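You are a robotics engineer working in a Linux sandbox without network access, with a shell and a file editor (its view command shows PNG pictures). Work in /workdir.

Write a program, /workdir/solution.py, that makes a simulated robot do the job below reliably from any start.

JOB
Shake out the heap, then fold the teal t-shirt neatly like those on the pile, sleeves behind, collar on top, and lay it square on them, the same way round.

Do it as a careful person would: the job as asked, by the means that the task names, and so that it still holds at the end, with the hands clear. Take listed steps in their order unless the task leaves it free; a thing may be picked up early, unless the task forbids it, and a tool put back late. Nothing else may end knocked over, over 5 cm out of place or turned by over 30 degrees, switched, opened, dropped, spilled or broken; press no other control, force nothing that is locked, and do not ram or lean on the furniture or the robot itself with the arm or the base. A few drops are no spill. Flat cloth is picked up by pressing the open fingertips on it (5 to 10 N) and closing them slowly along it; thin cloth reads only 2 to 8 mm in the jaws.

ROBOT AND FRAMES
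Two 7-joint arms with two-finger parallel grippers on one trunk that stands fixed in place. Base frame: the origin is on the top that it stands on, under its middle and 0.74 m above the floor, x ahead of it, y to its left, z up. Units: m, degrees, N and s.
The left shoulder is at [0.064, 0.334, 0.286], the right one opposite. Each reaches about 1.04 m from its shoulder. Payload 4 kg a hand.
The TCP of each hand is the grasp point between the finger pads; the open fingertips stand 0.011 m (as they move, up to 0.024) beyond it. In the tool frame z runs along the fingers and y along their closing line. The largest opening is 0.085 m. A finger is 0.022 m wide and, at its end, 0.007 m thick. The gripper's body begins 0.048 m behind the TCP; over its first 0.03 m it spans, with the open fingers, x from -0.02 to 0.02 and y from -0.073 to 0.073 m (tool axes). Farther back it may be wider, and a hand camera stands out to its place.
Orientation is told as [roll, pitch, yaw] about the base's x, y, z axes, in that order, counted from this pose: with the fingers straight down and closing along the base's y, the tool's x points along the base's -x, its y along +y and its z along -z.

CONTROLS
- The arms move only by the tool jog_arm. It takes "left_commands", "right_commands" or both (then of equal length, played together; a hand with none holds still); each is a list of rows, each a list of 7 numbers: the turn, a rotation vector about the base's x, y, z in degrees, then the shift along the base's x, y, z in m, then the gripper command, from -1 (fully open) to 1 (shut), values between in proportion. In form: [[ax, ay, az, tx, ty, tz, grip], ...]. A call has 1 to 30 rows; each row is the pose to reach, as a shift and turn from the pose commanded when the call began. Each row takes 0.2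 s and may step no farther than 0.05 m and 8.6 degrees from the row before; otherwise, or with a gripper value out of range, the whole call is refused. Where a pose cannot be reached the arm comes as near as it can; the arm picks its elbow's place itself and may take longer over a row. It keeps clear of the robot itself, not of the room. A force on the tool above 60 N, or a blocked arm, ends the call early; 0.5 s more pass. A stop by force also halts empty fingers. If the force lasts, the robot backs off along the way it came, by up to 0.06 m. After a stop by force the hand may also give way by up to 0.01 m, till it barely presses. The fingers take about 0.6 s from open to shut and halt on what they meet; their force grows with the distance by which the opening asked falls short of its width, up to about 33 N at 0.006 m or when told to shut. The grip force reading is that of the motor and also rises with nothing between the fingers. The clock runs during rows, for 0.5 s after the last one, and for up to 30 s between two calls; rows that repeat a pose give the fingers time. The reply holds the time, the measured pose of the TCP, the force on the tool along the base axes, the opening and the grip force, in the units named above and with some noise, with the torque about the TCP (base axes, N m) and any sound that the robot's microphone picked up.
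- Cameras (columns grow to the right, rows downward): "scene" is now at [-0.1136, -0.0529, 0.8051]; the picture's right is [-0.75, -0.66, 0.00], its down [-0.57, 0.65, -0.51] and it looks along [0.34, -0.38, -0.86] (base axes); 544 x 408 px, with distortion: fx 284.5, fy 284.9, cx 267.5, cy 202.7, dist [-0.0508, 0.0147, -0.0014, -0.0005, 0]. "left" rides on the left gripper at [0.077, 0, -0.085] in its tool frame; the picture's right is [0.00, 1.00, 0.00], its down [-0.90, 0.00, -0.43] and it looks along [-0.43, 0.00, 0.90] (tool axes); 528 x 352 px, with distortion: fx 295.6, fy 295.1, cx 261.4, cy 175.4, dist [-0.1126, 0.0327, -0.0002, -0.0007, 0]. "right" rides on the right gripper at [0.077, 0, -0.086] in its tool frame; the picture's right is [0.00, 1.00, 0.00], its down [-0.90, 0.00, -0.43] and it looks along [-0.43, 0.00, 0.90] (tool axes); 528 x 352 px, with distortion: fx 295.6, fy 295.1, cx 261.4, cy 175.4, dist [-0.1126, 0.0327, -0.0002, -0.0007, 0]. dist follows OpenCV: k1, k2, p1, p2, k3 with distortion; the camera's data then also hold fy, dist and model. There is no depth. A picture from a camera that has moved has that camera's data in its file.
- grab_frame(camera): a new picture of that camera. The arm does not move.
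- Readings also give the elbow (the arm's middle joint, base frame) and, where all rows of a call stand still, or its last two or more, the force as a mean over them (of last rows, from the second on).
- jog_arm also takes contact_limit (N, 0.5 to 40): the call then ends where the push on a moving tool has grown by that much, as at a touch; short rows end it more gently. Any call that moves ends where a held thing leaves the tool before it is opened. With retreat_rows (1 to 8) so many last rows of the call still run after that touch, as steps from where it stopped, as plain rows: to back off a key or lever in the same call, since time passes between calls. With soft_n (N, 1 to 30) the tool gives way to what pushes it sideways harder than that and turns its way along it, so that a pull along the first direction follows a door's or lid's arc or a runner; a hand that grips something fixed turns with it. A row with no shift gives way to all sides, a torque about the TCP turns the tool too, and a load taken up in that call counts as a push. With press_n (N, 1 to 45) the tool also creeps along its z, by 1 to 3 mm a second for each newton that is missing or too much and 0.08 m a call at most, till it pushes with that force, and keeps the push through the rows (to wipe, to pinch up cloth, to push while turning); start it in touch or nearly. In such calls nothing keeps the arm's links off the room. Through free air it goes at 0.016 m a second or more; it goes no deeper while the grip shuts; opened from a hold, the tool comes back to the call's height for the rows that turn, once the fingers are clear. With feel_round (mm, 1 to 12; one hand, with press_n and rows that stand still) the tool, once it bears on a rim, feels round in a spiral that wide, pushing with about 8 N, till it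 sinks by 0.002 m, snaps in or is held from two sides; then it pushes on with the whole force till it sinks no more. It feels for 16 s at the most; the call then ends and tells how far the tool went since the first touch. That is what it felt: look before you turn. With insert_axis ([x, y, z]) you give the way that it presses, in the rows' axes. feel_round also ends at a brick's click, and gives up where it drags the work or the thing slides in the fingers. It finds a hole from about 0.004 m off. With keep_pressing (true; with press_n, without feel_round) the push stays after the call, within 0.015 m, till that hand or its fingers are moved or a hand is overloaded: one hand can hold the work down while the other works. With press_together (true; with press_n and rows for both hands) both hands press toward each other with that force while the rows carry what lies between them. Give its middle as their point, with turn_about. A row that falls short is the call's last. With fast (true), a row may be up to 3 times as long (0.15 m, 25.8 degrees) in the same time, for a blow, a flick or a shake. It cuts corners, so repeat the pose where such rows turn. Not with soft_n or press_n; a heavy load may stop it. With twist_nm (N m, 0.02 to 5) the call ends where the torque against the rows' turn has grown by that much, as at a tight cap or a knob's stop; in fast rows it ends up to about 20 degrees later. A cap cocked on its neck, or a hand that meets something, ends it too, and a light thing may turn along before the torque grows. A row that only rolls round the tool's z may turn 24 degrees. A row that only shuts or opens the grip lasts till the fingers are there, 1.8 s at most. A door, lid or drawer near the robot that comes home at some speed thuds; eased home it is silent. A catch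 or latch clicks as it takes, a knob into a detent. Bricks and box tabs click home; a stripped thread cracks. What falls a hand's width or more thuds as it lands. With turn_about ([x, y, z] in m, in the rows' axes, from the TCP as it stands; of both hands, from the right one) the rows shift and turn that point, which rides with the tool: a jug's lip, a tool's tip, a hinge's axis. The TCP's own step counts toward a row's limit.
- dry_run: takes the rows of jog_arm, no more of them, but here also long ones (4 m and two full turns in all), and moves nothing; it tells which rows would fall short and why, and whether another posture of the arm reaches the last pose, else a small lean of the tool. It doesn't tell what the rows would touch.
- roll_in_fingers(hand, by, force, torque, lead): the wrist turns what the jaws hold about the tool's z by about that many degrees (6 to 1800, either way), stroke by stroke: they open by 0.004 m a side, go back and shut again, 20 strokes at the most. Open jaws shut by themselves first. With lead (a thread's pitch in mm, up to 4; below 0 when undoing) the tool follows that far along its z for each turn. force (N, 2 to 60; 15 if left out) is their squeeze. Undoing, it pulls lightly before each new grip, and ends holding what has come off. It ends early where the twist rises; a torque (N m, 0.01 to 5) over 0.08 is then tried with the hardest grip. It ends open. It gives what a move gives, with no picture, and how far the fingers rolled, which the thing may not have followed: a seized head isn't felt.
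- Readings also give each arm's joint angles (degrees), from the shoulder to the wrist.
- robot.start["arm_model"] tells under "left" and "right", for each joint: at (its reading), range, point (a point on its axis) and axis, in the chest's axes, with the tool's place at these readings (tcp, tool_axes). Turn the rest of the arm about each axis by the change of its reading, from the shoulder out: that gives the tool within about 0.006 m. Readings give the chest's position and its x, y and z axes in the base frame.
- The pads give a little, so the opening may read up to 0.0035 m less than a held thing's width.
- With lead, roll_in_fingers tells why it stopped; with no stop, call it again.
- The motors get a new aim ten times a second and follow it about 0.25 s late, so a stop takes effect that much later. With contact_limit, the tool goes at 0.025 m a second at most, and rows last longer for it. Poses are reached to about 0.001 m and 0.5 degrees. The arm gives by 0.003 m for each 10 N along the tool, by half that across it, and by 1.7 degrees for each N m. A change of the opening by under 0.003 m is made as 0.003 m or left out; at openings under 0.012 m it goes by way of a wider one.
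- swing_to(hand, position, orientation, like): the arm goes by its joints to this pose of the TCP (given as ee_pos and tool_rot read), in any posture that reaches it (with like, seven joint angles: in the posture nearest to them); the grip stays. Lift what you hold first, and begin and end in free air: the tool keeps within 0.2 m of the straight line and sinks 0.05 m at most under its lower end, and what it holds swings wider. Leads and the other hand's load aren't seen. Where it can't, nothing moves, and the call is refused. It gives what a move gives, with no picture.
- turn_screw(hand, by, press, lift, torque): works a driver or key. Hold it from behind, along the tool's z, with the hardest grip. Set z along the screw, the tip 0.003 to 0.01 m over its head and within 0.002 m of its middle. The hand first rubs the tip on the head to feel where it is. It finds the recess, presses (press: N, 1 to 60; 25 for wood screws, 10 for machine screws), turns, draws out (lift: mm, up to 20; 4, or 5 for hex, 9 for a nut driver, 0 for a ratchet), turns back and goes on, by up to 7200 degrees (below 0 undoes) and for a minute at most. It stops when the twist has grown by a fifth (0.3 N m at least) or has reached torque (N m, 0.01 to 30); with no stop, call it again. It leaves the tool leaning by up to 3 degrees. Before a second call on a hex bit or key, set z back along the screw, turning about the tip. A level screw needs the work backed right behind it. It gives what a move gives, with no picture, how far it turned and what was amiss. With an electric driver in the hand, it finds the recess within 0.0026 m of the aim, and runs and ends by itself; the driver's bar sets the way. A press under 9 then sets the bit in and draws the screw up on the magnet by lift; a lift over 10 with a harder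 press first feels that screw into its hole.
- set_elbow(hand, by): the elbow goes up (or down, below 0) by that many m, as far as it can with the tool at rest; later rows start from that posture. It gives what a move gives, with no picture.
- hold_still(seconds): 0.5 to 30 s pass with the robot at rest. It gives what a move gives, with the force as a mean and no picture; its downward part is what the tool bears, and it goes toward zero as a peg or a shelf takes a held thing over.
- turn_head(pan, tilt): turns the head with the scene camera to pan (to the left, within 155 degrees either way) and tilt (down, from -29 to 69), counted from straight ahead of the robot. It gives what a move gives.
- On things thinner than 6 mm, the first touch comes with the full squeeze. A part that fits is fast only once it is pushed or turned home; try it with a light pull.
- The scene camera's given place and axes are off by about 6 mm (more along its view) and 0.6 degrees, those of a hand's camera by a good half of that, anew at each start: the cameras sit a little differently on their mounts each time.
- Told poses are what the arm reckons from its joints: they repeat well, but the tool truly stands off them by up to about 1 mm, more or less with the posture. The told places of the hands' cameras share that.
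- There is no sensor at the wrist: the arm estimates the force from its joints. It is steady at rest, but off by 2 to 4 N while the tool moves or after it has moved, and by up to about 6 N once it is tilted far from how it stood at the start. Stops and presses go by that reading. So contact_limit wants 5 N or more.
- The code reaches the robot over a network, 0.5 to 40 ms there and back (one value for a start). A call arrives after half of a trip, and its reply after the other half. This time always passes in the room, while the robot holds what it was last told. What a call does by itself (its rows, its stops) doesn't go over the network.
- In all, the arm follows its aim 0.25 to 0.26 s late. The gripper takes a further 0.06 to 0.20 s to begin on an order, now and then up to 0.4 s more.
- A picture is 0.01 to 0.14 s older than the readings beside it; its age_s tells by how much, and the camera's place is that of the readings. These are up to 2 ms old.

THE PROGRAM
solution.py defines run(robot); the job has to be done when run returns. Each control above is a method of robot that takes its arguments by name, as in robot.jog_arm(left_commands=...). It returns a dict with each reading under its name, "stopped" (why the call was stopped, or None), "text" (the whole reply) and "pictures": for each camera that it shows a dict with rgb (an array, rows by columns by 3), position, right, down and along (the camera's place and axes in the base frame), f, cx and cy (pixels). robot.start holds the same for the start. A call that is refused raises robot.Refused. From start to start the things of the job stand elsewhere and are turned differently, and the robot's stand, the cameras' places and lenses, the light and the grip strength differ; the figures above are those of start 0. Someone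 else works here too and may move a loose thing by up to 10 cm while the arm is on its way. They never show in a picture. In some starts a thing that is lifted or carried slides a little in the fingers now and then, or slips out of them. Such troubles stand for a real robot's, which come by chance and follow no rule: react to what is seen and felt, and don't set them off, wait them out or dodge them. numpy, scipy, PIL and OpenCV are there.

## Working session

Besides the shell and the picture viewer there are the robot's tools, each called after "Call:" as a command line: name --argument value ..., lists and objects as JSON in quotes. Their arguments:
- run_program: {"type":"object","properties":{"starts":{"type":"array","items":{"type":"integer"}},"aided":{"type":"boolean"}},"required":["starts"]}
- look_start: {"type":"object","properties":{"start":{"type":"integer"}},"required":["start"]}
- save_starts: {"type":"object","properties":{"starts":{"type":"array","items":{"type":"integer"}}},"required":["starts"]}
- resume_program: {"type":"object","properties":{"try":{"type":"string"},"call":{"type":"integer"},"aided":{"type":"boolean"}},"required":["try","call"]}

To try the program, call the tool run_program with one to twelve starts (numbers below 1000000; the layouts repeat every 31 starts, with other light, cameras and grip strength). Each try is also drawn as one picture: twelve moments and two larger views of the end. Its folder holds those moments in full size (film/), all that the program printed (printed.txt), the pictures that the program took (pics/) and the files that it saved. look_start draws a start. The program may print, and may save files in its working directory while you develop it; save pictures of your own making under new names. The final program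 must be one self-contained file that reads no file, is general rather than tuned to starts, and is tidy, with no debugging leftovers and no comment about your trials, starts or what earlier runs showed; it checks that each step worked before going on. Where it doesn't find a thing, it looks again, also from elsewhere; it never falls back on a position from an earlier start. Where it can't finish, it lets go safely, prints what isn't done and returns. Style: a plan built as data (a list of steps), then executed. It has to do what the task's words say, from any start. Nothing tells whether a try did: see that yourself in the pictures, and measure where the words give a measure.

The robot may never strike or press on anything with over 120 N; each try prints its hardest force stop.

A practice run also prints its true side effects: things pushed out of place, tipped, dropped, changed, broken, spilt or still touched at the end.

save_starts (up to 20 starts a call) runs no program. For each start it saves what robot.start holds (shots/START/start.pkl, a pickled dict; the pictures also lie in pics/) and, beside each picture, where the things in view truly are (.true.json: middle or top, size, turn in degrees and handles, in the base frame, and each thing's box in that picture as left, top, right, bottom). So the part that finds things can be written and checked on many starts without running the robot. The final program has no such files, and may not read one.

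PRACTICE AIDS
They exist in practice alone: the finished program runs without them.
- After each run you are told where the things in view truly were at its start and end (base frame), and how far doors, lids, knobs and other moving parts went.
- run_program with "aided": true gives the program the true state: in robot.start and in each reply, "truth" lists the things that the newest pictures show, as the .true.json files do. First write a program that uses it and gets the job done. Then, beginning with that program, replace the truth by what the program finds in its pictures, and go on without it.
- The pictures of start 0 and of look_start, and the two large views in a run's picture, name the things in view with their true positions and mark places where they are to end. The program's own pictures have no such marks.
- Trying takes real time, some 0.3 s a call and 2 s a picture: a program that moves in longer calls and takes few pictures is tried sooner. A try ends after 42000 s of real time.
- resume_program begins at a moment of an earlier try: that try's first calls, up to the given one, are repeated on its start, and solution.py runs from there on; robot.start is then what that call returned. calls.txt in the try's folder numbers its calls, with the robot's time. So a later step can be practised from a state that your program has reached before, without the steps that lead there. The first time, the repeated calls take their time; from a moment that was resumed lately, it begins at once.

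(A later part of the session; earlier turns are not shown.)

```bash
cd /workdir/src; cat e_routes.py
```

```text
# ---------------------------------------------------------------- routes
# A flat shirt's frame has its origin at the neck, with s running to the hem.
# That of a folded one has it in the middle, with s running to the collar.

SHIRT_LENGTH = 0.43
HEM_HOLD, SLEEVE_HOLD, COLLAR_HOLD = 0.305, 0.43, 0.128     # between the hands, with the cloth taut
SHAKEN_DROP = 0.39, 0.31                    # how far it hangs from the sleeves, at most and at least
EASIEST = np.array([0.42, 0.0])             # the middle of what both hands reach
PINCH_GAP = 0.045
TIP_HEIGHT, LAID_HEIGHT = 0.03, 0.037       # of the TCP, as it is about to pinch and to let go
SLEEVE_AT = 0.11                            # s at which a sleeve is taken
SHOULDERS_OUT = 0.057, 0.067                # t at which a shoulder is taken, least and most
LONGER = 0.014                              # the folded shirt, collar and all, than the pile looks
FOLD_TAKES = 0.018, 0.029                   # of the upper half's length, going to the robot and from it
CARRY_OUT = 0.06                            # t at which the folded shirt is taken
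CARRY_SCOOP = 9                             # the wrists lean back to get one finger under its fold
LANDING_LEANS = (30, 20), (30, 20), (25, 20), (20, 10), (15, 0)     # back and apart, as they lay it down


def ground(pile, xy, margin=0.0):
    return pile.top if np.min(pile.outside(xy)) < margin else 0.0


def fingertips(xy, yaw, gap):
    return Frame(xy, yaw).at(0.0, np.array([-1, 1]) * (gap / 2 + 0.004))


def beside(pile, xy, inward, gap):
    """A pinch, moved along its closing line till both fingertips come down beside the pile."""
    for shift in sorted(np.arange(-0.021, 0.045, 0.003), key=abs):
        if (pile.outside(fingertips(xy + shift * inward, bearing(inward) + 90, gap)) > 0.015).all():
            return xy + shift * inward
    return xy


def pinch_keys(pile, xy, yaw, gap=PINCH_GAP, slack=0.0, thickness=0.0, slide=(0.0, 0.0)):
    low = ground(pile, fingertips(xy, yaw, gap), 0.012) + thickness + TIP_HEIGHT
    return [Key(point, yaw, gap, freedom='pinch', slack=slack, slide=np.array(slide))
            for point in (lifted(xy + slide, max(HOVER, low + 0.12)), lifted(xy, low))]


def release_keys(last, gap, away=(0.0, 0.0)):
    """Open the fingers, sweep the cloth's edge flat with them and rise."""
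    opened = replace(last, gap=gap)
    return [opened] + [replace(opened, point=last.point + lifted(away, z))
                       for z in (0.0, HOVER - TIP_HEIGHT)]


def hold_keys(holds, step=0.045):
    """Keys for both hands from rows of middle x, y, z, the way faced and the hands' distance."""
    keys = {hand: [] for hand in HANDS}
    for *middle, facing, distance in holds:
        for hand, side in zip(HANDS, (0.5, -0.5)):
            point = middle + lifted(side * distance * heading(facing + 90), 0.0)
            keys[hand].append(Key(point, facing + 90, step=step))
    return keys


def blend(start, goal):
    """Holds that lead from one to another in short strides, turning the short way."""
    change = np.array(goal, float) - start
    change[3] = wrap(change[3])
    count = int(max(norm(change[:3]) / 0.16, abs(change[3]) / 40)) + 1
    return [start + change * (i + 1) / count for i in range(count)]


def within_reach(hold, least=0.335, most=0.9):
    """A hold, moved till it is neither close to a shoulder nor far from one."""
    hold = np.array(hold)
    for hand, (key,) in hold_keys([hold]).items():
        out = key.point[:2] - SHOULDER[hand][:2]
        hold[:2] += max(least - norm(out), 0) * unit(out)
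    for shoulder in SHOULDER.values():
        out = hold[:2] - shoulder[:2]
        hold[:2] -= max(norm(out) - most, 0) * unit(out)
    return hold


def joined(*parts):
    return {hand: [key for part in parts for key in part[hand]] for hand in parts[0]}


def arch_keys(first, goal, rise, lean, sweep=0.03):
    """Carry an edge over in an arch from a key, and let it go with the wrist leaning ahead."""
    start, keys = first.point + lifted(first.slide, 0.0), []
    way = goal + TIP_HEIGHT * UP - start
    ahead = unit(way[:2])
    for share, up in ((0.08, 0.45), (0.3, 0.88), (0.55, 1.0), (0.82, 0.62), (1, 0)):
        point = start + way * [share, share, np.sqrt(share)] + up * rise * UP
        keys.append(Key(point, first.yaw, lean=share * lean * ahead, step=0.03, sense=1 - 2 * share))
    return keys + release_keys(keys[-1], 0.022, sweep * ahead)


@dataclass
class Lay:
    """Laying a hanging shirt down along a frame, from where its low end first touches."""
    frame: Frame
    forward: bool       # whether the hands move the way that they face
    drop: float         # how far the shirt hangs down
    run: float          # how far the hands travel
    width: float        # between the hands
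    narrowed: float     # the most of that at the end
    low: float          # the height at which they let go
    cost: float = 0.0

    def facing(self):
        return self.frame.angle + (0 if self.forward else 180)

    def edge(self):
        return self.frame.at(*mirrored(FLAT_EDGE * [self.run / SHIRT_LENGTH, 1]).T)

    def lay_keys(self, pile, hold=None):
        first = [*self.frame.at(0.0), self.drop + 0.04, self.facing(), self.width]
        *way, first = [first] if hold is None else blend(hold, first)
        holds, facing = [within_reach(between) for between in way] + [first], first[3]
        for share in (0, 0.25, 0.5, 0.77, 1):
            height = (self.drop + 0.01) * (1 - share) + self.low * share ** 3
            width = self.width - max(self.width - self.narrowed, 0) * share ** 3
            holds.append([*self.frame.at(min(share * max(self.run, self.drop - 0.02), self.run)),
                          height, facing, width])
        keys = hold_keys(holds, 0.04)
        ahead = heading(self.frame.angle)
        for track in keys.values():
            for key in track:
                key.point[2] = max(key.point[2], ground(pile, key.point[:2], 0.025) + LAID_HEIGHT)
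            track[-2].lean, track[-1].lean = 15 * ahead, 30 * ahead
            track += release_keys(track[-1], 0.03, 0.025 * ahead)
        return keys

    def route(self, grips, pile, slack):
        """The whole way from two pinches (the left hand's first) on, and how many of its keys are the lift."""
        line = grips[0] - grips[1]
        raised = np.array([*np.mean(grips, 0), 0.15, bearing(line) - 90, norm(line)])
        lift = blend(raised, [*self.frame.at(0.13), self.drop + 0.045, self.facing(), norm(line)])
        pinches = {hand: pinch_keys(pile, xy, bearing(line), slack=slack) for hand, xy in zip(HANDS, grips)}
        rising = {hand: [replace(key, slack=0.7 * slack)] for hand, (key,) in hold_keys([raised]).items()}
        keys = joined(pinches, rising, hold_keys(lift))
        return solve(joined(keys, self.lay_keys(pile, lift[-1])), pile), len(keys['left'])

    def held_at(self, width):
        """The lay at the hands' true distance: by sleeves that are still tucked in, the shirt hangs longer."""
        drop = np.interp(width, (0.32, 0.39), SHAKEN_DROP) if self.width == SLEEVE_HOLD else self.drop
        return replace(self, width=width, drop=drop)

    def from_collar(self, shift):
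        """The lay that puts the shirt so much farther on, held by its collar instead of its hem."""
        frame = Frame(self.frame.at(self.run + shift), self.frame.angle + 180)
        return Lay(frame, not self.forward, self.drop - 0.01, self.run - 0.03, COLLAR_HOLD, np.inf,
                   self.low, self.cost + 150 * shift)


def raised_by(pile, flat):
    """How high the hem half of a flat shirt lies."""
    return ground(pile, flat.at(0.28))


def side_tracks(flat, side, edges, pile):
    """Fold a side onto the back by one or two points of its edge: rows of s, t and the crease's t."""
    tracks, gap, inward = [], 0.042, heading(flat.angle - 90 * side)
    step = raised_by(pile, flat)
    pull = (0.005 + step / 3) * (len(edges) - 1)
    for (s, out, crease), apart in zip(edges, (-pull, pull)):
        start = beside(pile, flat.at(s, side * (out - 0.005)), inward, gap)
        flap = max(side * flat.of(start)[1] - crease - gap / 2, 0)
        way = max(2 * flap + gap / 2, out - crease)
        goal = start + way * inward + apart * heading(flat.angle)
        level = np.interp(pile.outside(goal), (0.01, 0.08), (step, 0))
        keys = pinch_keys(pile, start, flat.angle, gap, slide=gap / 2 * inward)
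        tracks.append(keys + arch_keys(keys[-1], lifted(goal, level + 0.015), min(0.05, 0.7 * way), 35))
    return tracks


def half_tracks(flat, shoulders, pile, deeper=0.0):
    """Fold the collar half onto the hem half by the shoulders, given as (s, t).

    If the hem half lies on the pile, it is first drawn back till the fold meets the pile's edge.
    """
    tracks, step = [], raised_by(pile, flat)
    fold = pile.length + LONGER + np.interp(heading(flat.angle)[0], (-0.5, 0.5), FOLD_TAKES)
    for s, t in shoulders:
        keys = pinch_keys(pile, flat.at(s + 0.014 + deeper / 2, t), flat.angle + 90)
        grip = s + 0.014 + 1.5 * deeper             # a deeper pinch also gathers more cloth
        goal, rise = flat.at(2 * fold - grip, t), 0.09
        if step:
            free = pile.length - grip - 0.003
            yaw = keys[0].yaw + wrap(pile.angle - flat.angle)
            back, up = (free + 0.042) * heading(55)
            keys += [Key(lifted(flat.at(grip + 0.02, t), step + 0.12), yaw, step=0.03),
                     Key(lifted(pile.at(-pile.length / 2 - back, t), step + TIP_HEIGHT + up), yaw, step=0.02)]
            goal, rise = pile.at(free + 0.004 - pile.length / 2, t), 0.03
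        tracks.append(keys + arch_keys(keys[-1], lifted(goal, step + 0.022), rise, 0, sweep=0.035))
    return tracks


def like(pile, frame):
    """The box of a shirt that is folded like those on the pile."""
    return Box(frame.origin, frame.angle, pile.length + LONGER, pile.width)


def folded_place(pile, flat):
    return like(pile, Frame(flat.at(FOLDED_AT), flat.angle))


def carry_tracks(folded, goal, pile, deeper=0.0):
    """Lift the folded shirt by its fold and draw it over a box, collar end first."""
    out, inset, length = min(CARRY_OUT, folded.width / 2 - 0.018), 0.02 + deeper, folded.length
    grip, top, apart = inset - length / 2, length + pile.top + 0.035, 2 * out + 0.006
    first, last = length / 2 - 0.035, inset + 0.014 - length / 2
    holds = [np.array([*folded.at(grip + share * length), z, folded.angle, apart])
             for share, z in ((0.05, ground(pile, folded.origin) + 0.45 * length), (0.3, top))]
    across = blend(holds[-1], [*goal.at(first), top - 0.012, goal.angle, apart])
    holds += [within_reach(hold) for hold in across[:-1]] + across[-1:]
    for s, z in ((first - 0.012, length - 0.01), (0.002, 0.64 * length), (last + 0.03, 0.08), (last, 0.042)):
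        holds.append([*goal.at(s), goal.top + z, holds[-1][3], apart])
    tracks, back = [], -heading(goal.angle)
    for track, side in zip(hold_keys(holds, 0.03).values(), (1, -1)):
        keys = pinch_keys(pile, folded.at(grip, side * out), folded.angle + 90, 0.055, thickness=0.012)
        for key in keys:
            key.lean = -CARRY_SCOOP * heading(folded.angle)
        for key, (lean, splay) in zip(track[-5:], LANDING_LEANS):
            key.lean, key.stiff = lean * back + splay * side * heading(goal.angle + 90), 0.022
        tracks.append(keys + track + release_keys(track[-1], 0.03, 0.035 * back))
    return tracks


def push_track(pile, goal):
    """Slide the pile along its length to a goal, with the open fingertips behind its lowest shirt."""
    way = np.sign(pile.of(goal.origin)[0])
    start, end = (box.at(-way * (box.length / 2 + room)) for box, room in ((pile, 0.035), (goal, 0.004)))
    behind = -way * heading(pile.angle)
    points = ([lifted(start + 0.02 * behind, HOVER)] + list(lifted(np.linspace(start, end, 4), 0.021))
              + [lifted(end + 0.02 * behind, 0.021), lifted(end + 0.05 * behind, HOVER)])
    return [Key(point, pile.angle, FULL_GAP, 25 * behind, 'pinch', step=0.025) for point in points]


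# ---------------------------------------------------------------- where to do it

def mirrored(points):
    return np.array([(s, side * t) for s, t in points for side in (1, -1)])


NECK_AT = 0.035                             # from where the hands start to lay the shirt
FLAT_EDGE = np.array([(0, 0.055), (0.04, 0.13), (0.11, 0.215), (0.17, 0.2), (0.22, 0.16),
                      (0.29, 0.16), (0.36, 0.16), (0.42, 0.16)]) + [NECK_AT, 0]
FLAT_GRIPS = mirrored([(0.03, 0.07), (0.11, 0.215), (0.4, 0.15), (0.48, 0.07)]) + [NECK_AT, 0]
FOLDED_AT = 0.38                            # s of the middle of the folded shirt
FOLDED_EDGE = mirrored([(-0.115, 0.095), (0, 0.095), (0.115, 0.095), (0.115, 0)]) + [NECK_AT + FOLDED_AT, 0]
SHAKEN_RUN, SHAKEN_END = 0.29, 0.34         # the hands' way, and their distance at its end
DRAPED_RUN, DRAPED_END = 0.41, 0.28         # the same, laying it flat over the pile
HEM_BEYOND = 0.04, 0.025                    # how far past the pile's end they go then
SHAKEN_EDGE = np.array([(0.0, 0.15), (0.04, 0.16), (0.12, 0.16), (0.2, 0.16), (SHAKEN_RUN, 0.17)])
SHAKEN_HEM = mirrored([(0.042, 0.152)])


class Places:
    """Frames all over the table, in rows that follow the pile, with what speaks against each."""

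    def __init__(self, table, pile, edge, grips, forward, turn):
        ticks = np.arange(-45, 46) * 0.02
        origins = pile.at(ticks[:, None], ticks[None, :]).reshape(-1, 2)
        origins = origins[(table.outside(origins) < 0.02) & (origins[:, 0] > 0) & (norm(origins) < 0.8)]
        angles = wrap(pile.angle + np.arange(0, 360, 10))
        self.origins = np.repeat(origins, len(angles), 0)
        self.angles = np.tile(angles, len(origins))
        middle = Frame(self.origins, self.angles).at(edge[:, 0].mean())
        askew = np.abs(wrap(self.angles + (0 if forward else 180) - 0.5 * bearing(middle)))
        keep = (askew < turn) & (table.outside(middle) < -0.1) & (middle[:, 0] > 0.1)
        self.origins, self.angles = self.origins[keep], self.angles[keep]
        self.cloth, held = self.points(mirrored(np.vstack([edge, edge[1::2] / [1, 3]]))), self.points(grips)
        reach = np.stack([norm(held - SHOULDER[hand][:2]) for hand in HANDS])
        s, t = Frame(self.origins[:, None], self.angles[:, None]).of(POSTS[:, :2])
        beside = np.max([np.abs(t) - np.interp(s, *edge.T), edge[0, 0] - s, s - edge[-1, 0]], 0)
        self.cost = ((askew[keep] / 70) ** 2 + (norm(middle[keep] - EASIEST) / 0.3) ** 2
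                     + ramp(table.outside(self.cloth), -0.04, 0.04).sum(-1)
                     + 2 * ramp(beside - POSTS[:, 2], 0.05, -0.01).sum(-1)
                     + (ramp(reach, 0.3, 0.13) + ramp(reach, 0.55, 0.75)).min(0).sum(-1)
                     + 0.3 * ramp(reach, 0.6, 0.95).max(0).sum(-1)
                     + ramp(norm(held[..., None, :] - POSTS[:, :2]) - POSTS[:, 2], 0.13, 0.05).sum((-1, -2)))

    def points(self, local):
        return Frame(self.origins[:, None], self.angles[:, None]).at(*local.T)

    def best(self, count, apart):
        """Some of the cheapest frames that aren't much alike, with their costs."""
        cost, found = self.cost.copy(), []
        while len(found) < count and np.isfinite(cost).any():
            i = cost.argmin()
            found.append((Frame(self.origins[i], self.angles[i]), cost[i]))
            cost[(norm(self.origins - self.origins[i]) < apart)
                 & (np.abs(wrap(self.angles - self.angles[i])) < 15)] = np.inf
        return found


def cheapest(candidates, cost_of):
    """The candidate with the least sum of its given and its worked out cost."""
    best, least = None, np.inf
    for candidate, cost in candidates:
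        if cost + 2.5 < least:
            cost += cost_of(candidate, least - cost)
            if cost < least:
                best, least = candidate, cost
    return best, least


def plan_pile_place(pile):
    """Where both hands reach the pile: as it stands, or else drawn nearer along its length."""
    def effort(place, _):
        landing = [track[-8:] for track in carry_tracks(like(pile, place), place, place)]
        pushes = [] if place is pile else [push_track(pile, place), push_track(place, pile)]
        return 2 * solve_either(landing, place).cost + sum(solve_either([push]).cost for push in pushes)
    nearer = [(replace(pile, origin=pile.at(-way)), 2 + 25 * way) for way in np.arange(0.1, 0.36, 0.05)]
    return cheapest([(pile, 0.0)] + nearer, effort)[0]


def frames_over_pile(table, pile):
    """Frames that put the hem half square on the pile and its corners just beyond, with their costs."""
    frames = []
    for beyond, aside, turn in itertools.product(HEM_BEYOND, (0.0, 0.008, -0.008), (0, -3, 3, -6, 6)):
        middle = Frame(pile.at(0.0, aside), pile.angle + turn)
        frame = Frame(middle.at(pile.length / 2 + beyond - DRAPED_RUN), middle.angle)
        tips = frame.at(*mirrored([(NECK_AT + SLEEVE_AT, 0.2), (DRAPED_RUN - 0.01, 0.14)]).T)
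        frames.append((frame, 8 + 2 * HEM_BEYOND.index(beyond) + (aside / 0.008) ** 2 + (turn / 4) ** 2
                       + (np.maximum(table.outside(tips) / 0.015 + 0.7, 0) ** 2).sum()))
    return sorted(frames, key=lambda pair: pair[1])[:10]


def plan_flat_lay(table, pile, place, forward):
    """Where to fold: clear of the pile if there is room, else with the hem half square on it."""
    def lay_at(frame):
        if raised_by(pile, frame):
            return Lay(frame, forward, SHIRT_LENGTH, DRAPED_RUN, HEM_HOLD, DRAPED_END, LAID_HEIGHT)
        return Lay(frame, forward, SHIRT_LENGTH, SHIRT_LENGTH, HEM_HOLD, np.inf, LAID_HEIGHT)

    def effort(frame, enough):
        lay, flat = lay_at(frame), Frame(frame.at(NECK_AT), frame.angle)
        cost = solve(lay.lay_keys(pile), pile).cost
        edges = [(SLEEVE_AT, 0.21, 0.08), (lay.run - 0.025, 0.155, 0.09)]
        later = [(half_tracks(flat, mirrored([(0.005, SHOULDERS_OUT[0])]), pile), pile)]
        later += [(side_tracks(flat, side, edges, pile), pile) for side in (1, -1)]
        if not raised_by(pile, flat):
            later.append((carry_tracks(folded_place(pile, flat), place, place), place))
        for tracks, obstacle in later:
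            if cost < enough:
                cost += 0.5 * min(solve_either(tracks, obstacle).cost, 10 * TOO_HARD)
        return cost

    places = Places(table, pile, FLAT_EDGE, FLAT_GRIPS, forward, 85)
    places.cost += (ramp(pile.outside(places.cloth).min(-1), 0.05, 0.02)
                    + ramp(place.outside(places.points(FOLDED_EDGE)).min(-1), 0.07, 0.04)
                    + ramp(table.outside(places.points(FOLDED_EDGE)).max(-1), -0.03, 0.01)
                    + ramp(np.abs(wrap(places.angles - pile.angle)), 110, 135))
    frame, cost = cheapest(places.best(8, 0.03), effort)
    if forward and cost > 2 * TOO_HARD:
        frame, cost = min((frame, cost), cheapest(frames_over_pile(table, pile), effort), key=lambda pair: pair[1])
    return frame and replace(lay_at(frame), cost=cost)


def plan_flat_lays(table, pile, place):
    """The best flat lay going forward and going back, unless one is far worse than the other."""
    lays = [lay for forward in (True, False) if (lay := plan_flat_lay(table, pile, place, forward))]
    return {lay.forward: lay for lay in lays if all(lay.cost < other.cost + 4 * TOO_HARD for other in lays)}


def spreads(hem, face_up, flat_lays, pile, deeper=0.0):
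    """The best way to take a hem by its corners and lay the shirt face down: cost, lay, route, count.

    The corners are the left and the right one as seen from outside the shirt.
    """
    across = unit(hem[0] - hem[1])
    options, homes = [], np.array([SHOULDER[hand][:2] for hand in HANDS])
    for order in sorted(([0, 1], [1, 0]), key=lambda order: (norm(hem[order] - homes) ** 2).sum()):
        lay = flat_lays.get(face_up == (order[0] == 0))
        if lay and all(lay.cost < option[0] for option in options):
            grips = hem + (0.005 + deeper) * heading(bearing(across) - 90) + np.outer([-0.022, 0.022], across)
            route, count = lay.route(grips[order], pile, 20)
            options.append((route.cost + lay.cost, lay, route, count))
    return min(options, key=lambda option: option[0], default=(np.inf, None, None, 0))


def plan_shaken_lay(table, pile, flat_lays, front_near):
    """Where to lay the shaken shirt so that its hem can be taken, given the way round that it hangs.

    Face down is better: a shirt that needn't be turned over spreads out more fully.
    """
    candidates = []
    for forward in (True, False):
        places = Places(table, pile, SHAKEN_EDGE, SHAKEN_HEM, forward, 110)
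        hem = places.points(mirrored([(0.04, 0.16), (0.04, 0.08), (0.04, 0.0)])[:-1])
        ends = places.points(mirrored([(SHAKEN_RUN, SHAKEN_END / 2)])[::1 if forward else -1])
        reach = norm(ends - np.array([SHOULDER[hand][:2] for hand in HANDS]))
        places.cost += (ramp(pile.outside(hem), 0.09, 0.045).sum(-1)
                        + ramp(table.outside(hem), -0.06, 0.0).sum(-1)
                        + 0.4 * (pile.outside(places.cloth) < 0.04).sum(-1)
                        + 2 * (ramp(reach, 0.3, 0.13) + ramp(reach, 0.6, 0.8)).sum(-1))
        candidates += [(Lay(frame, forward, SHAKEN_DROP[1], SHAKEN_RUN, SLEEVE_HOLD, SHAKEN_END, 0.06), cost)
                       for frame, cost in places.best(14, 0.1)]
    least = min(lay.cost for lay in flat_lays.values())

    def effort(lay, enough):
        face_up = lay.forward == front_near
        cost = solve(lay.lay_keys(pile), pile).cost + 9 * face_up
        if cost < enough:
            cost += spreads(lay.frame.at(*SHAKEN_HEM.T), face_up, flat_lays, pile)[0] - least
        return cost

    lay, cost = cheapest(sorted(candidates, key=lambda pair: pair[1]), effort)
    return lay and replace(lay, cost=cost)
```

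```bash
cd /workdir/src; cat d_vision.py; head -c 1500 ../runs/039_start738/calls.txt; echo; cat ../runs/039_start738/pics/064_scene.json; cat t_lib.py; cat ../dev/clean.py; cat ../dev/own.py
```

```text
# ---------------------------------------------------------------- seeing

CLOTH_HEIGHT = 0.008        # of a lying edge, as seen from above
NECKLINE = np.array([(0, 0.009), (0.025, 0.007), (0.047, 0), (0.058, 0.009), (0.085, 0.021)])   # out, down
SHIRT_SHAPE = np.array([(-0.21, 0.055), (-0.19, 0.095), (-0.15, 0.17), (-0.1, 0.215), (-0.04, 0.2),
                        (-0.02, 0.16), (0.22, 0.16)])       # from its middle to the hem, and out


def behind_fingers(x, y):
    """Which rays of a hand camera may end on its open fingers."""
    return ((y > 0.10 + 0.6 * np.maximum(np.abs(x) - 0.49, 0))
            & (np.abs(x) > 0.28 + 0.45 * np.maximum(y - 0.28, 0)))


class Picture:
    """A camera's picture, and which of its pixels aren't covered by the robot."""

    def __init__(self, data, balls, radii, on_hand, error=(0.0, 0.0)):
        self.data, self.axes = data, np.array([data['right'], data['down'], data['along']]).T
        self.position = data['position'] - self.axes[:, :2] @ error
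        self.rgb = np.ascontiguousarray(data['rgb']).astype(np.float32)
        height, width = self.rgb.shape[:2]
        self.clear = np.zeros((height, width), np.float32)
        self.clear[2:-2, 2:-2] = 1
        depths = (balls - self.position) @ self.axes[:, 2]
        for pixel, depth, radius in zip(self.pixels(balls), depths, radii):
            if depth > 0.15 and pixel[0] > -9999:
                size = data['f'] * radius / depth
                cv2.circle(self.clear, (int(pixel[0]), int(pixel[1])), int(1.15 * size), 0, -1)
        if on_hand:
            rows, columns = np.indices((height, width))
            self.clear[behind_fingers((columns - data['cx']) / data['f'],
                                      (rows - data['cy']) / data['f'])] = 0

    def pixels(self, points):
        data, local = self.data, (points - self.position) @ self.axes
        x, y = np.moveaxis(local[..., :2] / np.maximum(local[..., 2:], 1e-3), -1, 0)
        k1, k2, p1, p2, k3 = data.get('dist', np.zeros(5))
        r = x * x + y * y
        grown = 1 + r * (k1 + r * (k2 + r * k3))
        u = data['f'] * (x * grown + 2 * p1 * x * y + p2 * (r + 2 * x * x)) + data['cx']
        v = data.get('fy', data['f']) * (y * grown + p1 * (r + 2 * y * y) + 2 * p2 * x * y) + data['cy']
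        return np.where((r < 2.2)[..., None], np.stack([u, v], -1), -9999).astype(np.float32)


class TopView:
    """A picture redrawn from above on a level plane, in a frame's rows (s) and columns (t)."""

    def __init__(self, picture, frame, height=CLOTH_HEIGHT, half=0.42, cell=0.002):
        self.picture, self.frame, self.height, self.cell = picture, frame, height, cell
        self.ticks = np.arange(-half, half, cell)
        self.xy = frame.at(self.ticks[:, None], self.ticks[None, :])
        pixels = picture.pixels(lifted(self.xy, height))
        self.rgb = cv2.remap(picture.rgb, pixels, None, cv2.INTER_LINEAR)
        self.clear = cv2.remap(picture.clear, pixels, None, cv2.INTER_NEAREST) > 0
        self.inside = cv2.remap(np.ones_like(picture.clear), pixels, None, cv2.INTER_LINEAR) > 0.99
        red, green, blue = np.moveaxis(np.log(cv2.GaussianBlur(self.rgb, (0, 0), 0.8) + 6), -1, 0)
        self.green_over_red, self.green_over_blue = green - red, green - blue

    def morph(self, mask, operation, radius):
        size = 2 * max(1, round(radius / self.cell)) + 1
        disc = cv2.getStructuringElement(cv2.MORPH_ELLIPSE, (size, size))
        return cv2.morphologyEx(mask.astype(np.uint8), operation, disc) > 0

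    @cached_property
    def teal(self):
        """Cells of the shirts' colour, cut halfway between that and what lies around it."""
        cool = (self.green_over_red > 0.3) & (np.abs(self.green_over_blue) < 0.4) & self.inside
        core = self.morph(cool, cv2.MORPH_ERODE, 0.012)
        if not core.any():
            return core
        depth, hue = np.median(self.green_over_red[core]), np.median(self.green_over_blue[core])
        near = np.abs(self.green_over_blue - hue) < 0.3
        teal = (self.green_over_red > max(0.4 * depth, 0.2)) & near & self.inside
        return self.morph(teal, cv2.MORPH_OPEN, 0.004)

    @cached_property
    def cloth(self):
        """Teal cells, the print's blue, purple, red and green ones, and all that they enclose."""
        over_red, over_blue = self.green_over_red, self.green_over_blue
        vivid = ((over_blue < -0.3) | (over_red < -0.45) & (over_blue < 0.2)
                 | (over_red > 0.6) & (over_blue > 0.25))
        vivid = self.morph(vivid & self.clear, cv2.MORPH_OPEN, 0.004)
        vivid &= self.morph(self.teal, cv2.MORPH_DILATE, 0.025)
        closed, bridged = (self.morph(self.teal | vivid, cv2.MORPH_CLOSE, gap) for gap in (0.004, 0.01))
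        return ndimage.binary_fill_holes(closed | bridged & self.morph(vivid, cv2.MORPH_DILATE, 0.016))

    @cached_property
    def printed(self):
        return self.morph(self.cloth & ~self.teal & self.clear, cv2.MORPH_OPEN, 0.008)

    @cached_property
    def lower_print(self):
        """The print's blue, purple and red dots, which nothing on the table looks like."""
        return self.morph(self.printed & (self.green_over_blue < 0.2), cv2.MORPH_OPEN, 0.006)

    def pieces(self, mask, least=0.002):
        """The connected parts of a mask that have some area, largest first."""
        labels, _ = ndimage.label(mask)
        areas = np.bincount(labels.ravel())[1:] * self.cell ** 2
        return [labels == i + 1 for i in np.argsort(-areas) if areas[i] > least]

    def garments(self):
        """The cloth, parted into the things that it makes up even if they touch; largest first."""
        cores, count = ndimage.label(self.morph(self.cloth, cv2.MORPH_ERODE, 0.04))
        joined_up, _ = ndimage.label(self.cloth)
        nearest = cores[tuple(ndimage.distance_transform_edt(
            cores == 0, return_distances=False, return_indices=True))]
        parts = [(nearest == i) & np.isin(joined_up, joined_up[cores == i])
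                 for i in range(1, count + 1)]
        return sorted(parts, key=lambda part: -part.sum())

    def area(self, mask):
        return mask.sum() * self.cell ** 2

    def places_at(self, height):
        """Where the rays through the cells meet another level."""
        eye = self.picture.position
        return eye[:2] + (self.xy - eye[:2]) * (eye[2] - height) / (eye[2] - self.height)

    def covered_by(self, box, margin):
        """The cells that a box stands on or hides."""
        return np.any([box.outside(self.places_at(z)) < margin
                       for z in (self.height, box.top / 2, box.top)], 0)

    def detail(self):
        """The fine changes of brightness and colour."""
        layers = np.dstack([np.log(self.rgb.mean(-1) + 6), self.green_over_red, self.green_over_blue])
        fine, coarse = (cv2.GaussianBlur(layers, (0, 0), blur / self.cell) for blur in (0.003, 0.008))
        return np.clip(fine - coarse, -0.15, 0.15) * self.morph(self.clear, cv2.MORPH_ERODE, 0.015)[..., None]

    def shift_from(self, other, most=0.035):
        """By how much things lie elsewhere than in another view, and how alike the two are then."""
        cells = round(most / self.cell)
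        fits = cv2.matchTemplate(self.detail(), other.detail()[cells:-cells, cells:-cells], cv2.TM_CCORR_NORMED)
        shift = self.cell * (np.array(np.unravel_index(fits.argmax(), fits.shape)) - cells)
        return self.frame.at(*shift) - self.frame.origin, fits.max()

    def locate(self, earlier, about):
        """Where an earlier view's frame would have to lie for its print to fall on this one's."""
        cells = earlier.morph(earlier.printed, cv2.MORPH_DILATE, 0.008)[::2, ::2]
        s, t = earlier.frame.of(earlier.xy[::2, ::2][cells])
        now = np.dstack([self.green_over_red, self.green_over_blue])
        then = np.dstack([earlier.green_over_red, earlier.green_over_blue])[::2, ::2][cells]
        now, then = now - np.median(now[self.teal], 0), then - np.median(
            np.dstack([earlier.green_over_red, earlier.green_over_blue])[earlier.teal], 0)
        best, ticks = about, np.arange(-6, 7)
        for shift, turn in ((0.012, 6.0), (0.002, 1.0)):
            origins = best.at(shift * ticks[:, None], shift * ticks[None, :]).reshape(-1, 1, 2)
            angles = best.angle + turn * ticks
            misfit = np.array([
                np.minimum(norm(self.sample(now, Frame(origins, angle).at(s, t)) - then), 0.8).mean(-1)
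                for angle in angles])
            i, j = np.unravel_index(misfit.argmin(), misfit.shape)
            best = Frame(origins[j, 0], angles[i])
        return best, misfit.min()

    def outline(self, mask):
        """The edge of a mask's largest part, anticlockwise, about a cell from point to point."""
        contours, _ = cv2.findContours(mask.astype(np.uint8), cv2.RETR_EXTERNAL, cv2.CHAIN_APPROX_NONE)
        columns, rows = max(contours, key=cv2.contourArea)[:, 0].T
        points = ndimage.gaussian_filter1d(self.xy[rows, columns], 1.2, axis=0, mode='wrap')
        x, y = points.T
        return points if (x * np.roll(y, -1) - y * np.roll(x, -1)).sum() > 0 else points[::-1]

    def sample(self, mask, xy):
        index = np.round((np.stack(self.frame.of(xy)) - self.ticks[0]) / self.cell).astype(int)
        return mask[tuple(np.clip(index, 0, len(self.ticks) - 1))]


@dataclass
class Corner:
    point: np.ndarray
    inward: np.ndarray


def corners(outline, reach=11):
    """The outward corners of an outline."""
    before, after = (unit(np.roll(outline, shift, 0) - outline) for shift in (reach, -reach))
    angle = (bearing(before) - bearing(after)) % 360
    sharp = (angle == ndimage.minimum_filter1d(angle, 2 * reach, mode='wrap')) & (angle < 150)
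    return [Corner(outline[i], unit(before[i] + after[i])) for i in np.flatnonzero(sharp)]


def fit_box(outline, angle, swing=10):
    """The rectangle round an outline, turned from the given angle till the sides run along it."""
    def crookedness(way):
        s, t = Frame(np.zeros(2), way).of(outline)
        total = 0.0
        for along, across in ((s, t), (t, s)):
            middle = np.abs(across - (across.max() + across.min()) / 2) < 0.38 * np.ptp(across)
            high = along > (along.max() + along.min()) / 2
            total += sum(((side - side.mean()) ** 2).sum()
                         for side in (along[middle & ~high], along[middle & high]) if len(side))
        return total
    frame = Frame(np.zeros(2), min(angle + np.arange(-swing, swing + 0.1, 0.5), key=crookedness))
    low, high = np.percentile(frame.of(outline), (0.5, 99.5), axis=1)
    return Box(frame.at(*(low + high) / 2), frame.angle, *(high - low))


def find_neck(outline, flat):
    """The middle of a flat shirt's collar: where its upper edge best follows a neckline."""
    s, t = flat.of(outline)
    ticks, across, middles = (np.arange(-most, most + 1e-3, 0.002) for most in (0.16, 0.08, 0.07))
    edge = np.where(np.abs(t - ticks[:, None]) < 0.002, s, s.min() + 0.1).min(-1)
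    necklines = [np.interp(np.abs(across) / wider, *NECKLINE.T) + slant * across
                 for wider in (0.85, 1.0, 1.15) for slant in np.linspace(-0.16, 0.16, 17)]
    misfit = np.interp(middles[:, None] + across, ticks, edge) - np.array(necklines)[:, None]
    misfit = np.minimum(np.abs(misfit - np.median(misfit, -1, keepdims=True)), 0.008)
    return flat.at(s.min(), middles[misfit.mean(-1).min(0).argmin()])


def hem_way(view, shirt, assumed=0.0, trust=0.0):
    """The way from collar to hem at which a shirt's shape covers most of some cells."""
    points = view.xy[::4, ::4][shirt[::4, ::4]]
    shifts = np.array(list(itertools.product(np.arange(-3, 4) * 0.015, repeat=2)))

    def covered(turn):
        s, t = Frame(points.mean(0) + shifts[:, None], assumed + turn).of(points)
        return (np.abs(t) < np.interp(s, *SHIRT_SHAPE.T, 0, 0)).mean(-1).max() + trust * (abs(turn) < 20)
    return assumed + max(np.arange(-180, 180, 15), key=covered)


def table_edges(picture, angle):
    """The rectangle at this angle whose edges best part the wooden top from the floor."""
    view = TopView(picture, Frame(np.zeros(2), angle), 0.0, half=1.1, cell=0.005)
    red_less, blue_less = view.green_over_red, view.green_over_blue
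    yellow = blue_less + 1.5 * red_less
    teal = view.morph((red_less > 0.45) & view.inside, cv2.MORPH_OPEN, 0.01)
    ring = (view.morph(teal, cv2.MORPH_DILATE, 0.05) & ~view.morph(teal, cv2.MORPH_DILATE, 0.015)
            & view.inside)
    wood = np.percentile(blue_less[ring], 80)
    wooden = (blue_less > wood - 0.22) & (red_less < 0.12) & view.inside
    beyond = view.inside & (red_less < 0.15)
    steps = {}
    for axis, sign in itertools.product((0, 1), (-1, 1)):
        def moved(image, cells):
            return np.roll(image, sign * cells, axis)
        step = (moved(yellow, 2) + moved(yellow, 3) - moved(yellow, -2) - moved(yellow, -3)) / 2
        step = np.clip(step, -0.12, 0.12) * (
            moved(wooden, 2) & moved(wooden, 3) & moved(beyond, -2) & moved(beyond, -3)
            & (moved(blue_less, -2) > wood / 3))
        steps[axis, sign] = step.T if axis else step
    cells, middle = np.argwhere(teal), len(view.ticks) // 2
    cells = cells[np.abs(cells - np.median(cells, 0)).max(1) < 72]
    inner_low = np.minimum(np.percentile(cells, 3, axis=0), middle - 12).astype(int)
    inner_high = np.maximum(np.percentile(cells, 97, axis=0) - 4, middle + 12).astype(int)
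    low, high, support = np.maximum(inner_low - 32, 0), inner_high + 16, np.zeros((2, 2))
    for axis in (0, 1) * 3:
        down, up = (steps[axis, sign][:, low[1 - axis]:high[1 - axis]].sum(1) for sign in (-1, 1))
        low[axis] = 5 + np.argmax(down[5:inner_low[axis]])
        high[axis] = inner_high[axis] + np.argmax(up[inner_high[axis]:-5])
        support[:, axis] = down[low[axis]], up[high[axis]]
    ends = view.ticks[np.array([low, high])]
    unseen = support.argmin()           # the far end is out of sight, and other things may stand there
    ends.flat[unseen] = -0.15 if unseen < 2 else 0.15
    return (support.sum() - support.min(),
            Box(view.frame.at(*ends.mean(0)), angle, *(ends[1] - ends[0])))


def find_table(picture):
    def best(angles):
        return max((table_edges(picture, angle) for angle in angles), key=lambda pair: pair[0])[1]
    return best(best(np.arange(-44, 46, 2.0)).angle + np.arange(-1.5, 1.6, 0.5))


def farthest(values, places, place):
    """The most of an outline's positive values at a place across it; NaN where it has a gap."""
    near = (np.abs(places - place) < 0.004) & (values > 0.03)
    return values[near].max() if near.any() else np.nan
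1 7.9 s swing_to
2 15.6 s swing_to
3 15.6 s grab_frame
4 23.6 s swing_to
5 25.6 s swing_to
6 26.4 s jog_arm
7 26.4 s grab_frame
8 38.1 s swing_to
9 38.8 s jog_arm
10 38.8 s grab_frame
11 45.3 s swing_to
12 51.5 s swing_to
13 52.2 s jog_arm
14 52.2 s grab_frame
15 63.6 s swing_to
16 64.4 s jog_arm
17 64.4 s grab_frame
18 64.5 s grab_frame
19 68.2 s swing_to
20 68.9 s jog_arm
21 68.9 s grab_frame
22 69.7 s jog_arm
23 69.7 s grab_frame
24 72.4 s swing_to
25 73.1 s jog_arm
26 73.1 s grab_frame
27 75.0 s swing_to
28 76.3 s jog_arm
29 77.5 s jog_arm
30 81.2 s jog_arm
31 82.2 s jog_arm
32 83.7 s jog_arm
33 117.4 s swing_to
34 119.1 s jog_arm
35 119.2 s grab_frame
36 124.4 s swing_to
37 128.7 s swing_to
38 129.4 s jog_arm
39 129.4 s grab_frame
40 130.2 s jog_arm
41 130.2 s grab_frame
42 131.5 s jog_arm
43 133.7 s jog_arm
44 139.8 s jog_arm
45 141.9 s jog_arm
46 144.7 s jog_arm
47 150.3 s jog_arm
48 153.1 s jog_arm
49 153.2 s grab_frame
50 157.3 s jog_arm
51 161.7 s jog_arm
52 173.1 s swing_to
53 178.3 s swing_to
54 179.4 s jog_arm
55 179.4 s grab_frame
56 185.4 s swing_to
57 189.4 s swing_to
58 190.7 s jog_arm
59 190.7 s grab_frame
60 195.8 s swing_to
61 199.3 s swing_to
62 200.1 s jog_arm
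63 200.1 s grab_frame
64 200.9 s jog_arm
65 200.9 s grab_frame
66 202.3 s jog_arm
67 204.4 s jog_arm
68 206.3 s jog_arm
69 209.6 s jog_arm
70 211.1 s jog_arm
71 213.8 s jog_arm
72 220.3 s jog_arm
73 223.0 s swing_to
74 229.1 s swing_to
75 230.2 s jog_arm
76 230.2 s grab_frame
77 238.5 s swing_to
78
{"position": [-0.0884, -0.0026, 0.8065], "right": [-0.0366, -0.9993, 0.0], "down": [-0.8499, 0.0312, -0.526], "along": [0.5256, -0.0193, -0.8505], "f": 226.9, "cx": 267.5, "cy": 202.7, "fy": 227.2, "dist": [-0.0508, 0.0147, -0.0014, -0.0005, 0], "model": "radial", "age_s": 0.044}import sys,time,pickle,glob,json; sys.path.insert(0,'/workdir/dev')
from common import truth,loadpic,load
exec(''.join(open('/workdir/src/'+f).read() for f in ('a_head.py','b_arm.py','c_robot.py','d_vision.py','e_routes.py','f_steps.py','g_plan.py')))
def pic(path):
    return Picture(loadpic(path),BODY_BALLS[:,:3],BODY_BALLS[:,3],'scene' not in path)
def true_pile(s):
    p=[t for t in truth(s%31) if 'folded' in t['name'] and t['centre'][2]>0.02][0]
    return Box(np.array(p['centre'][:2]),p['yaw']+90,0.229,0.189,0.042)
def draw(v,*masks):
    im=v.rgb[...,::-1].astype(np.uint8).copy()
    for m,c in zip(masks,[(0,0,255),(255,0,0),(0,255,255),(255,0,255),(255,255,255)]):
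        im[m&~v.morph(m,cv2.MORPH_ERODE,0.001)]=c
    return np.ascontiguousarray(im[::-1,::-1])
from mont import mont
"""clean runs: last hand picture from above against the true pile.  args: glob [start=x,y,turn ...]"""
from t_state import *
over={a.split('=')[0]:eval(a.split('=')[1]) for a in sys.argv[2:]}
ims=[]
for d in sorted(glob.glob('/workdir/runs/'+sys.argv[1])):
    n=d.split('start')[1]; P=true_pile(int(n))
    if n in over: P=replace(P,origin=np.array(over[n][:2]),angle=over[n][2]+90)
    f=[f for f in sorted(glob.glob(d+'/pics/*.png')) if 'scene' not in f][-1]
    v=TopView(pic(f),P,0.052,half=0.17,cell=0.001); im=draw(v)
    im[((np.abs(P.outside(v.xy))<0.0006)&(np.indices(im.shape[:2]).sum(0)%8<3))[::-1,::-1]]=(0,255,255)
    try:
        o=v.outline(v.pieces(v.cloth)[0]); s,t=P.of(o); b=fit_box(o,P.angle); bs,bt=b.of(o)
        sides=[np.median(bt[(np.abs(bs)<0.4*b.length)&(k*bt>0.04)]) for k in (1,-1)]
        print(n,'L%2d'%(int(n)%31),'size %3.0f x %3.0f  beyond pile: fold %3.0f collar %3.0f left %3.0f right %3.0f  out of own side %2.0f %2.0f turn %.1f'%(*(1000*np.array([b.length,b.width,-s.min()-.1145,s.max()-.1145,t.max()-.0945,-t.min()-.0945,bt.max()-sides[0],sides[1]-bt.min()])),wrap(b.angle-P.angle)))
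    except Exception as e: print(n,e)
    cv2.putText(im,n+' L%d'%(int(n)%31),(3,14),0,0.5,(0,0,255),1); ims.append(im)
grid(ims,4)
from t_state import *
ims=[]
for n in sys.argv[1:]:
    d=glob.glob('/workdir/runs/0*_start'+n)[-1]; P=true_pile(int(n))
    fs=[f for f in sorted(glob.glob(d+'/pics/*.png')) if 'scene' not in f and pic(f).position[2]>0.33]
    p=pic(fs[-1]); v=TopView(p,P,0.055,half=0.2,cell=0.001); b=fit_box(v.outline(v.pieces(v.cloth)[0]),P.angle)
    v=TopView(p,b,0.055,half=0.13,cell=0.00065); im=draw(v).astype(np.float32)
    g=im.mean(-1); m=cv2.GaussianBlur(g,(0,0),14); im=np.clip(im*((g/m)**1.3*120/np.median(g))[...,None],0,255).astype(np.uint8)
    for t,c in ((0.082,(0,0,255)),(0.0945,(0,255,255)),(0.107,(0,0,255))):
        for k in (1,-1): x=px(v,b.at(0.0,k*t))[0]; im[::8,x]=c; im[1::8,x]=c
    cv2.putText(im,n+' L%d'%(int(n)%31),(3,14),0,0.5,(0,0,255),1); ims.append(im)
grid(ims,4)
```

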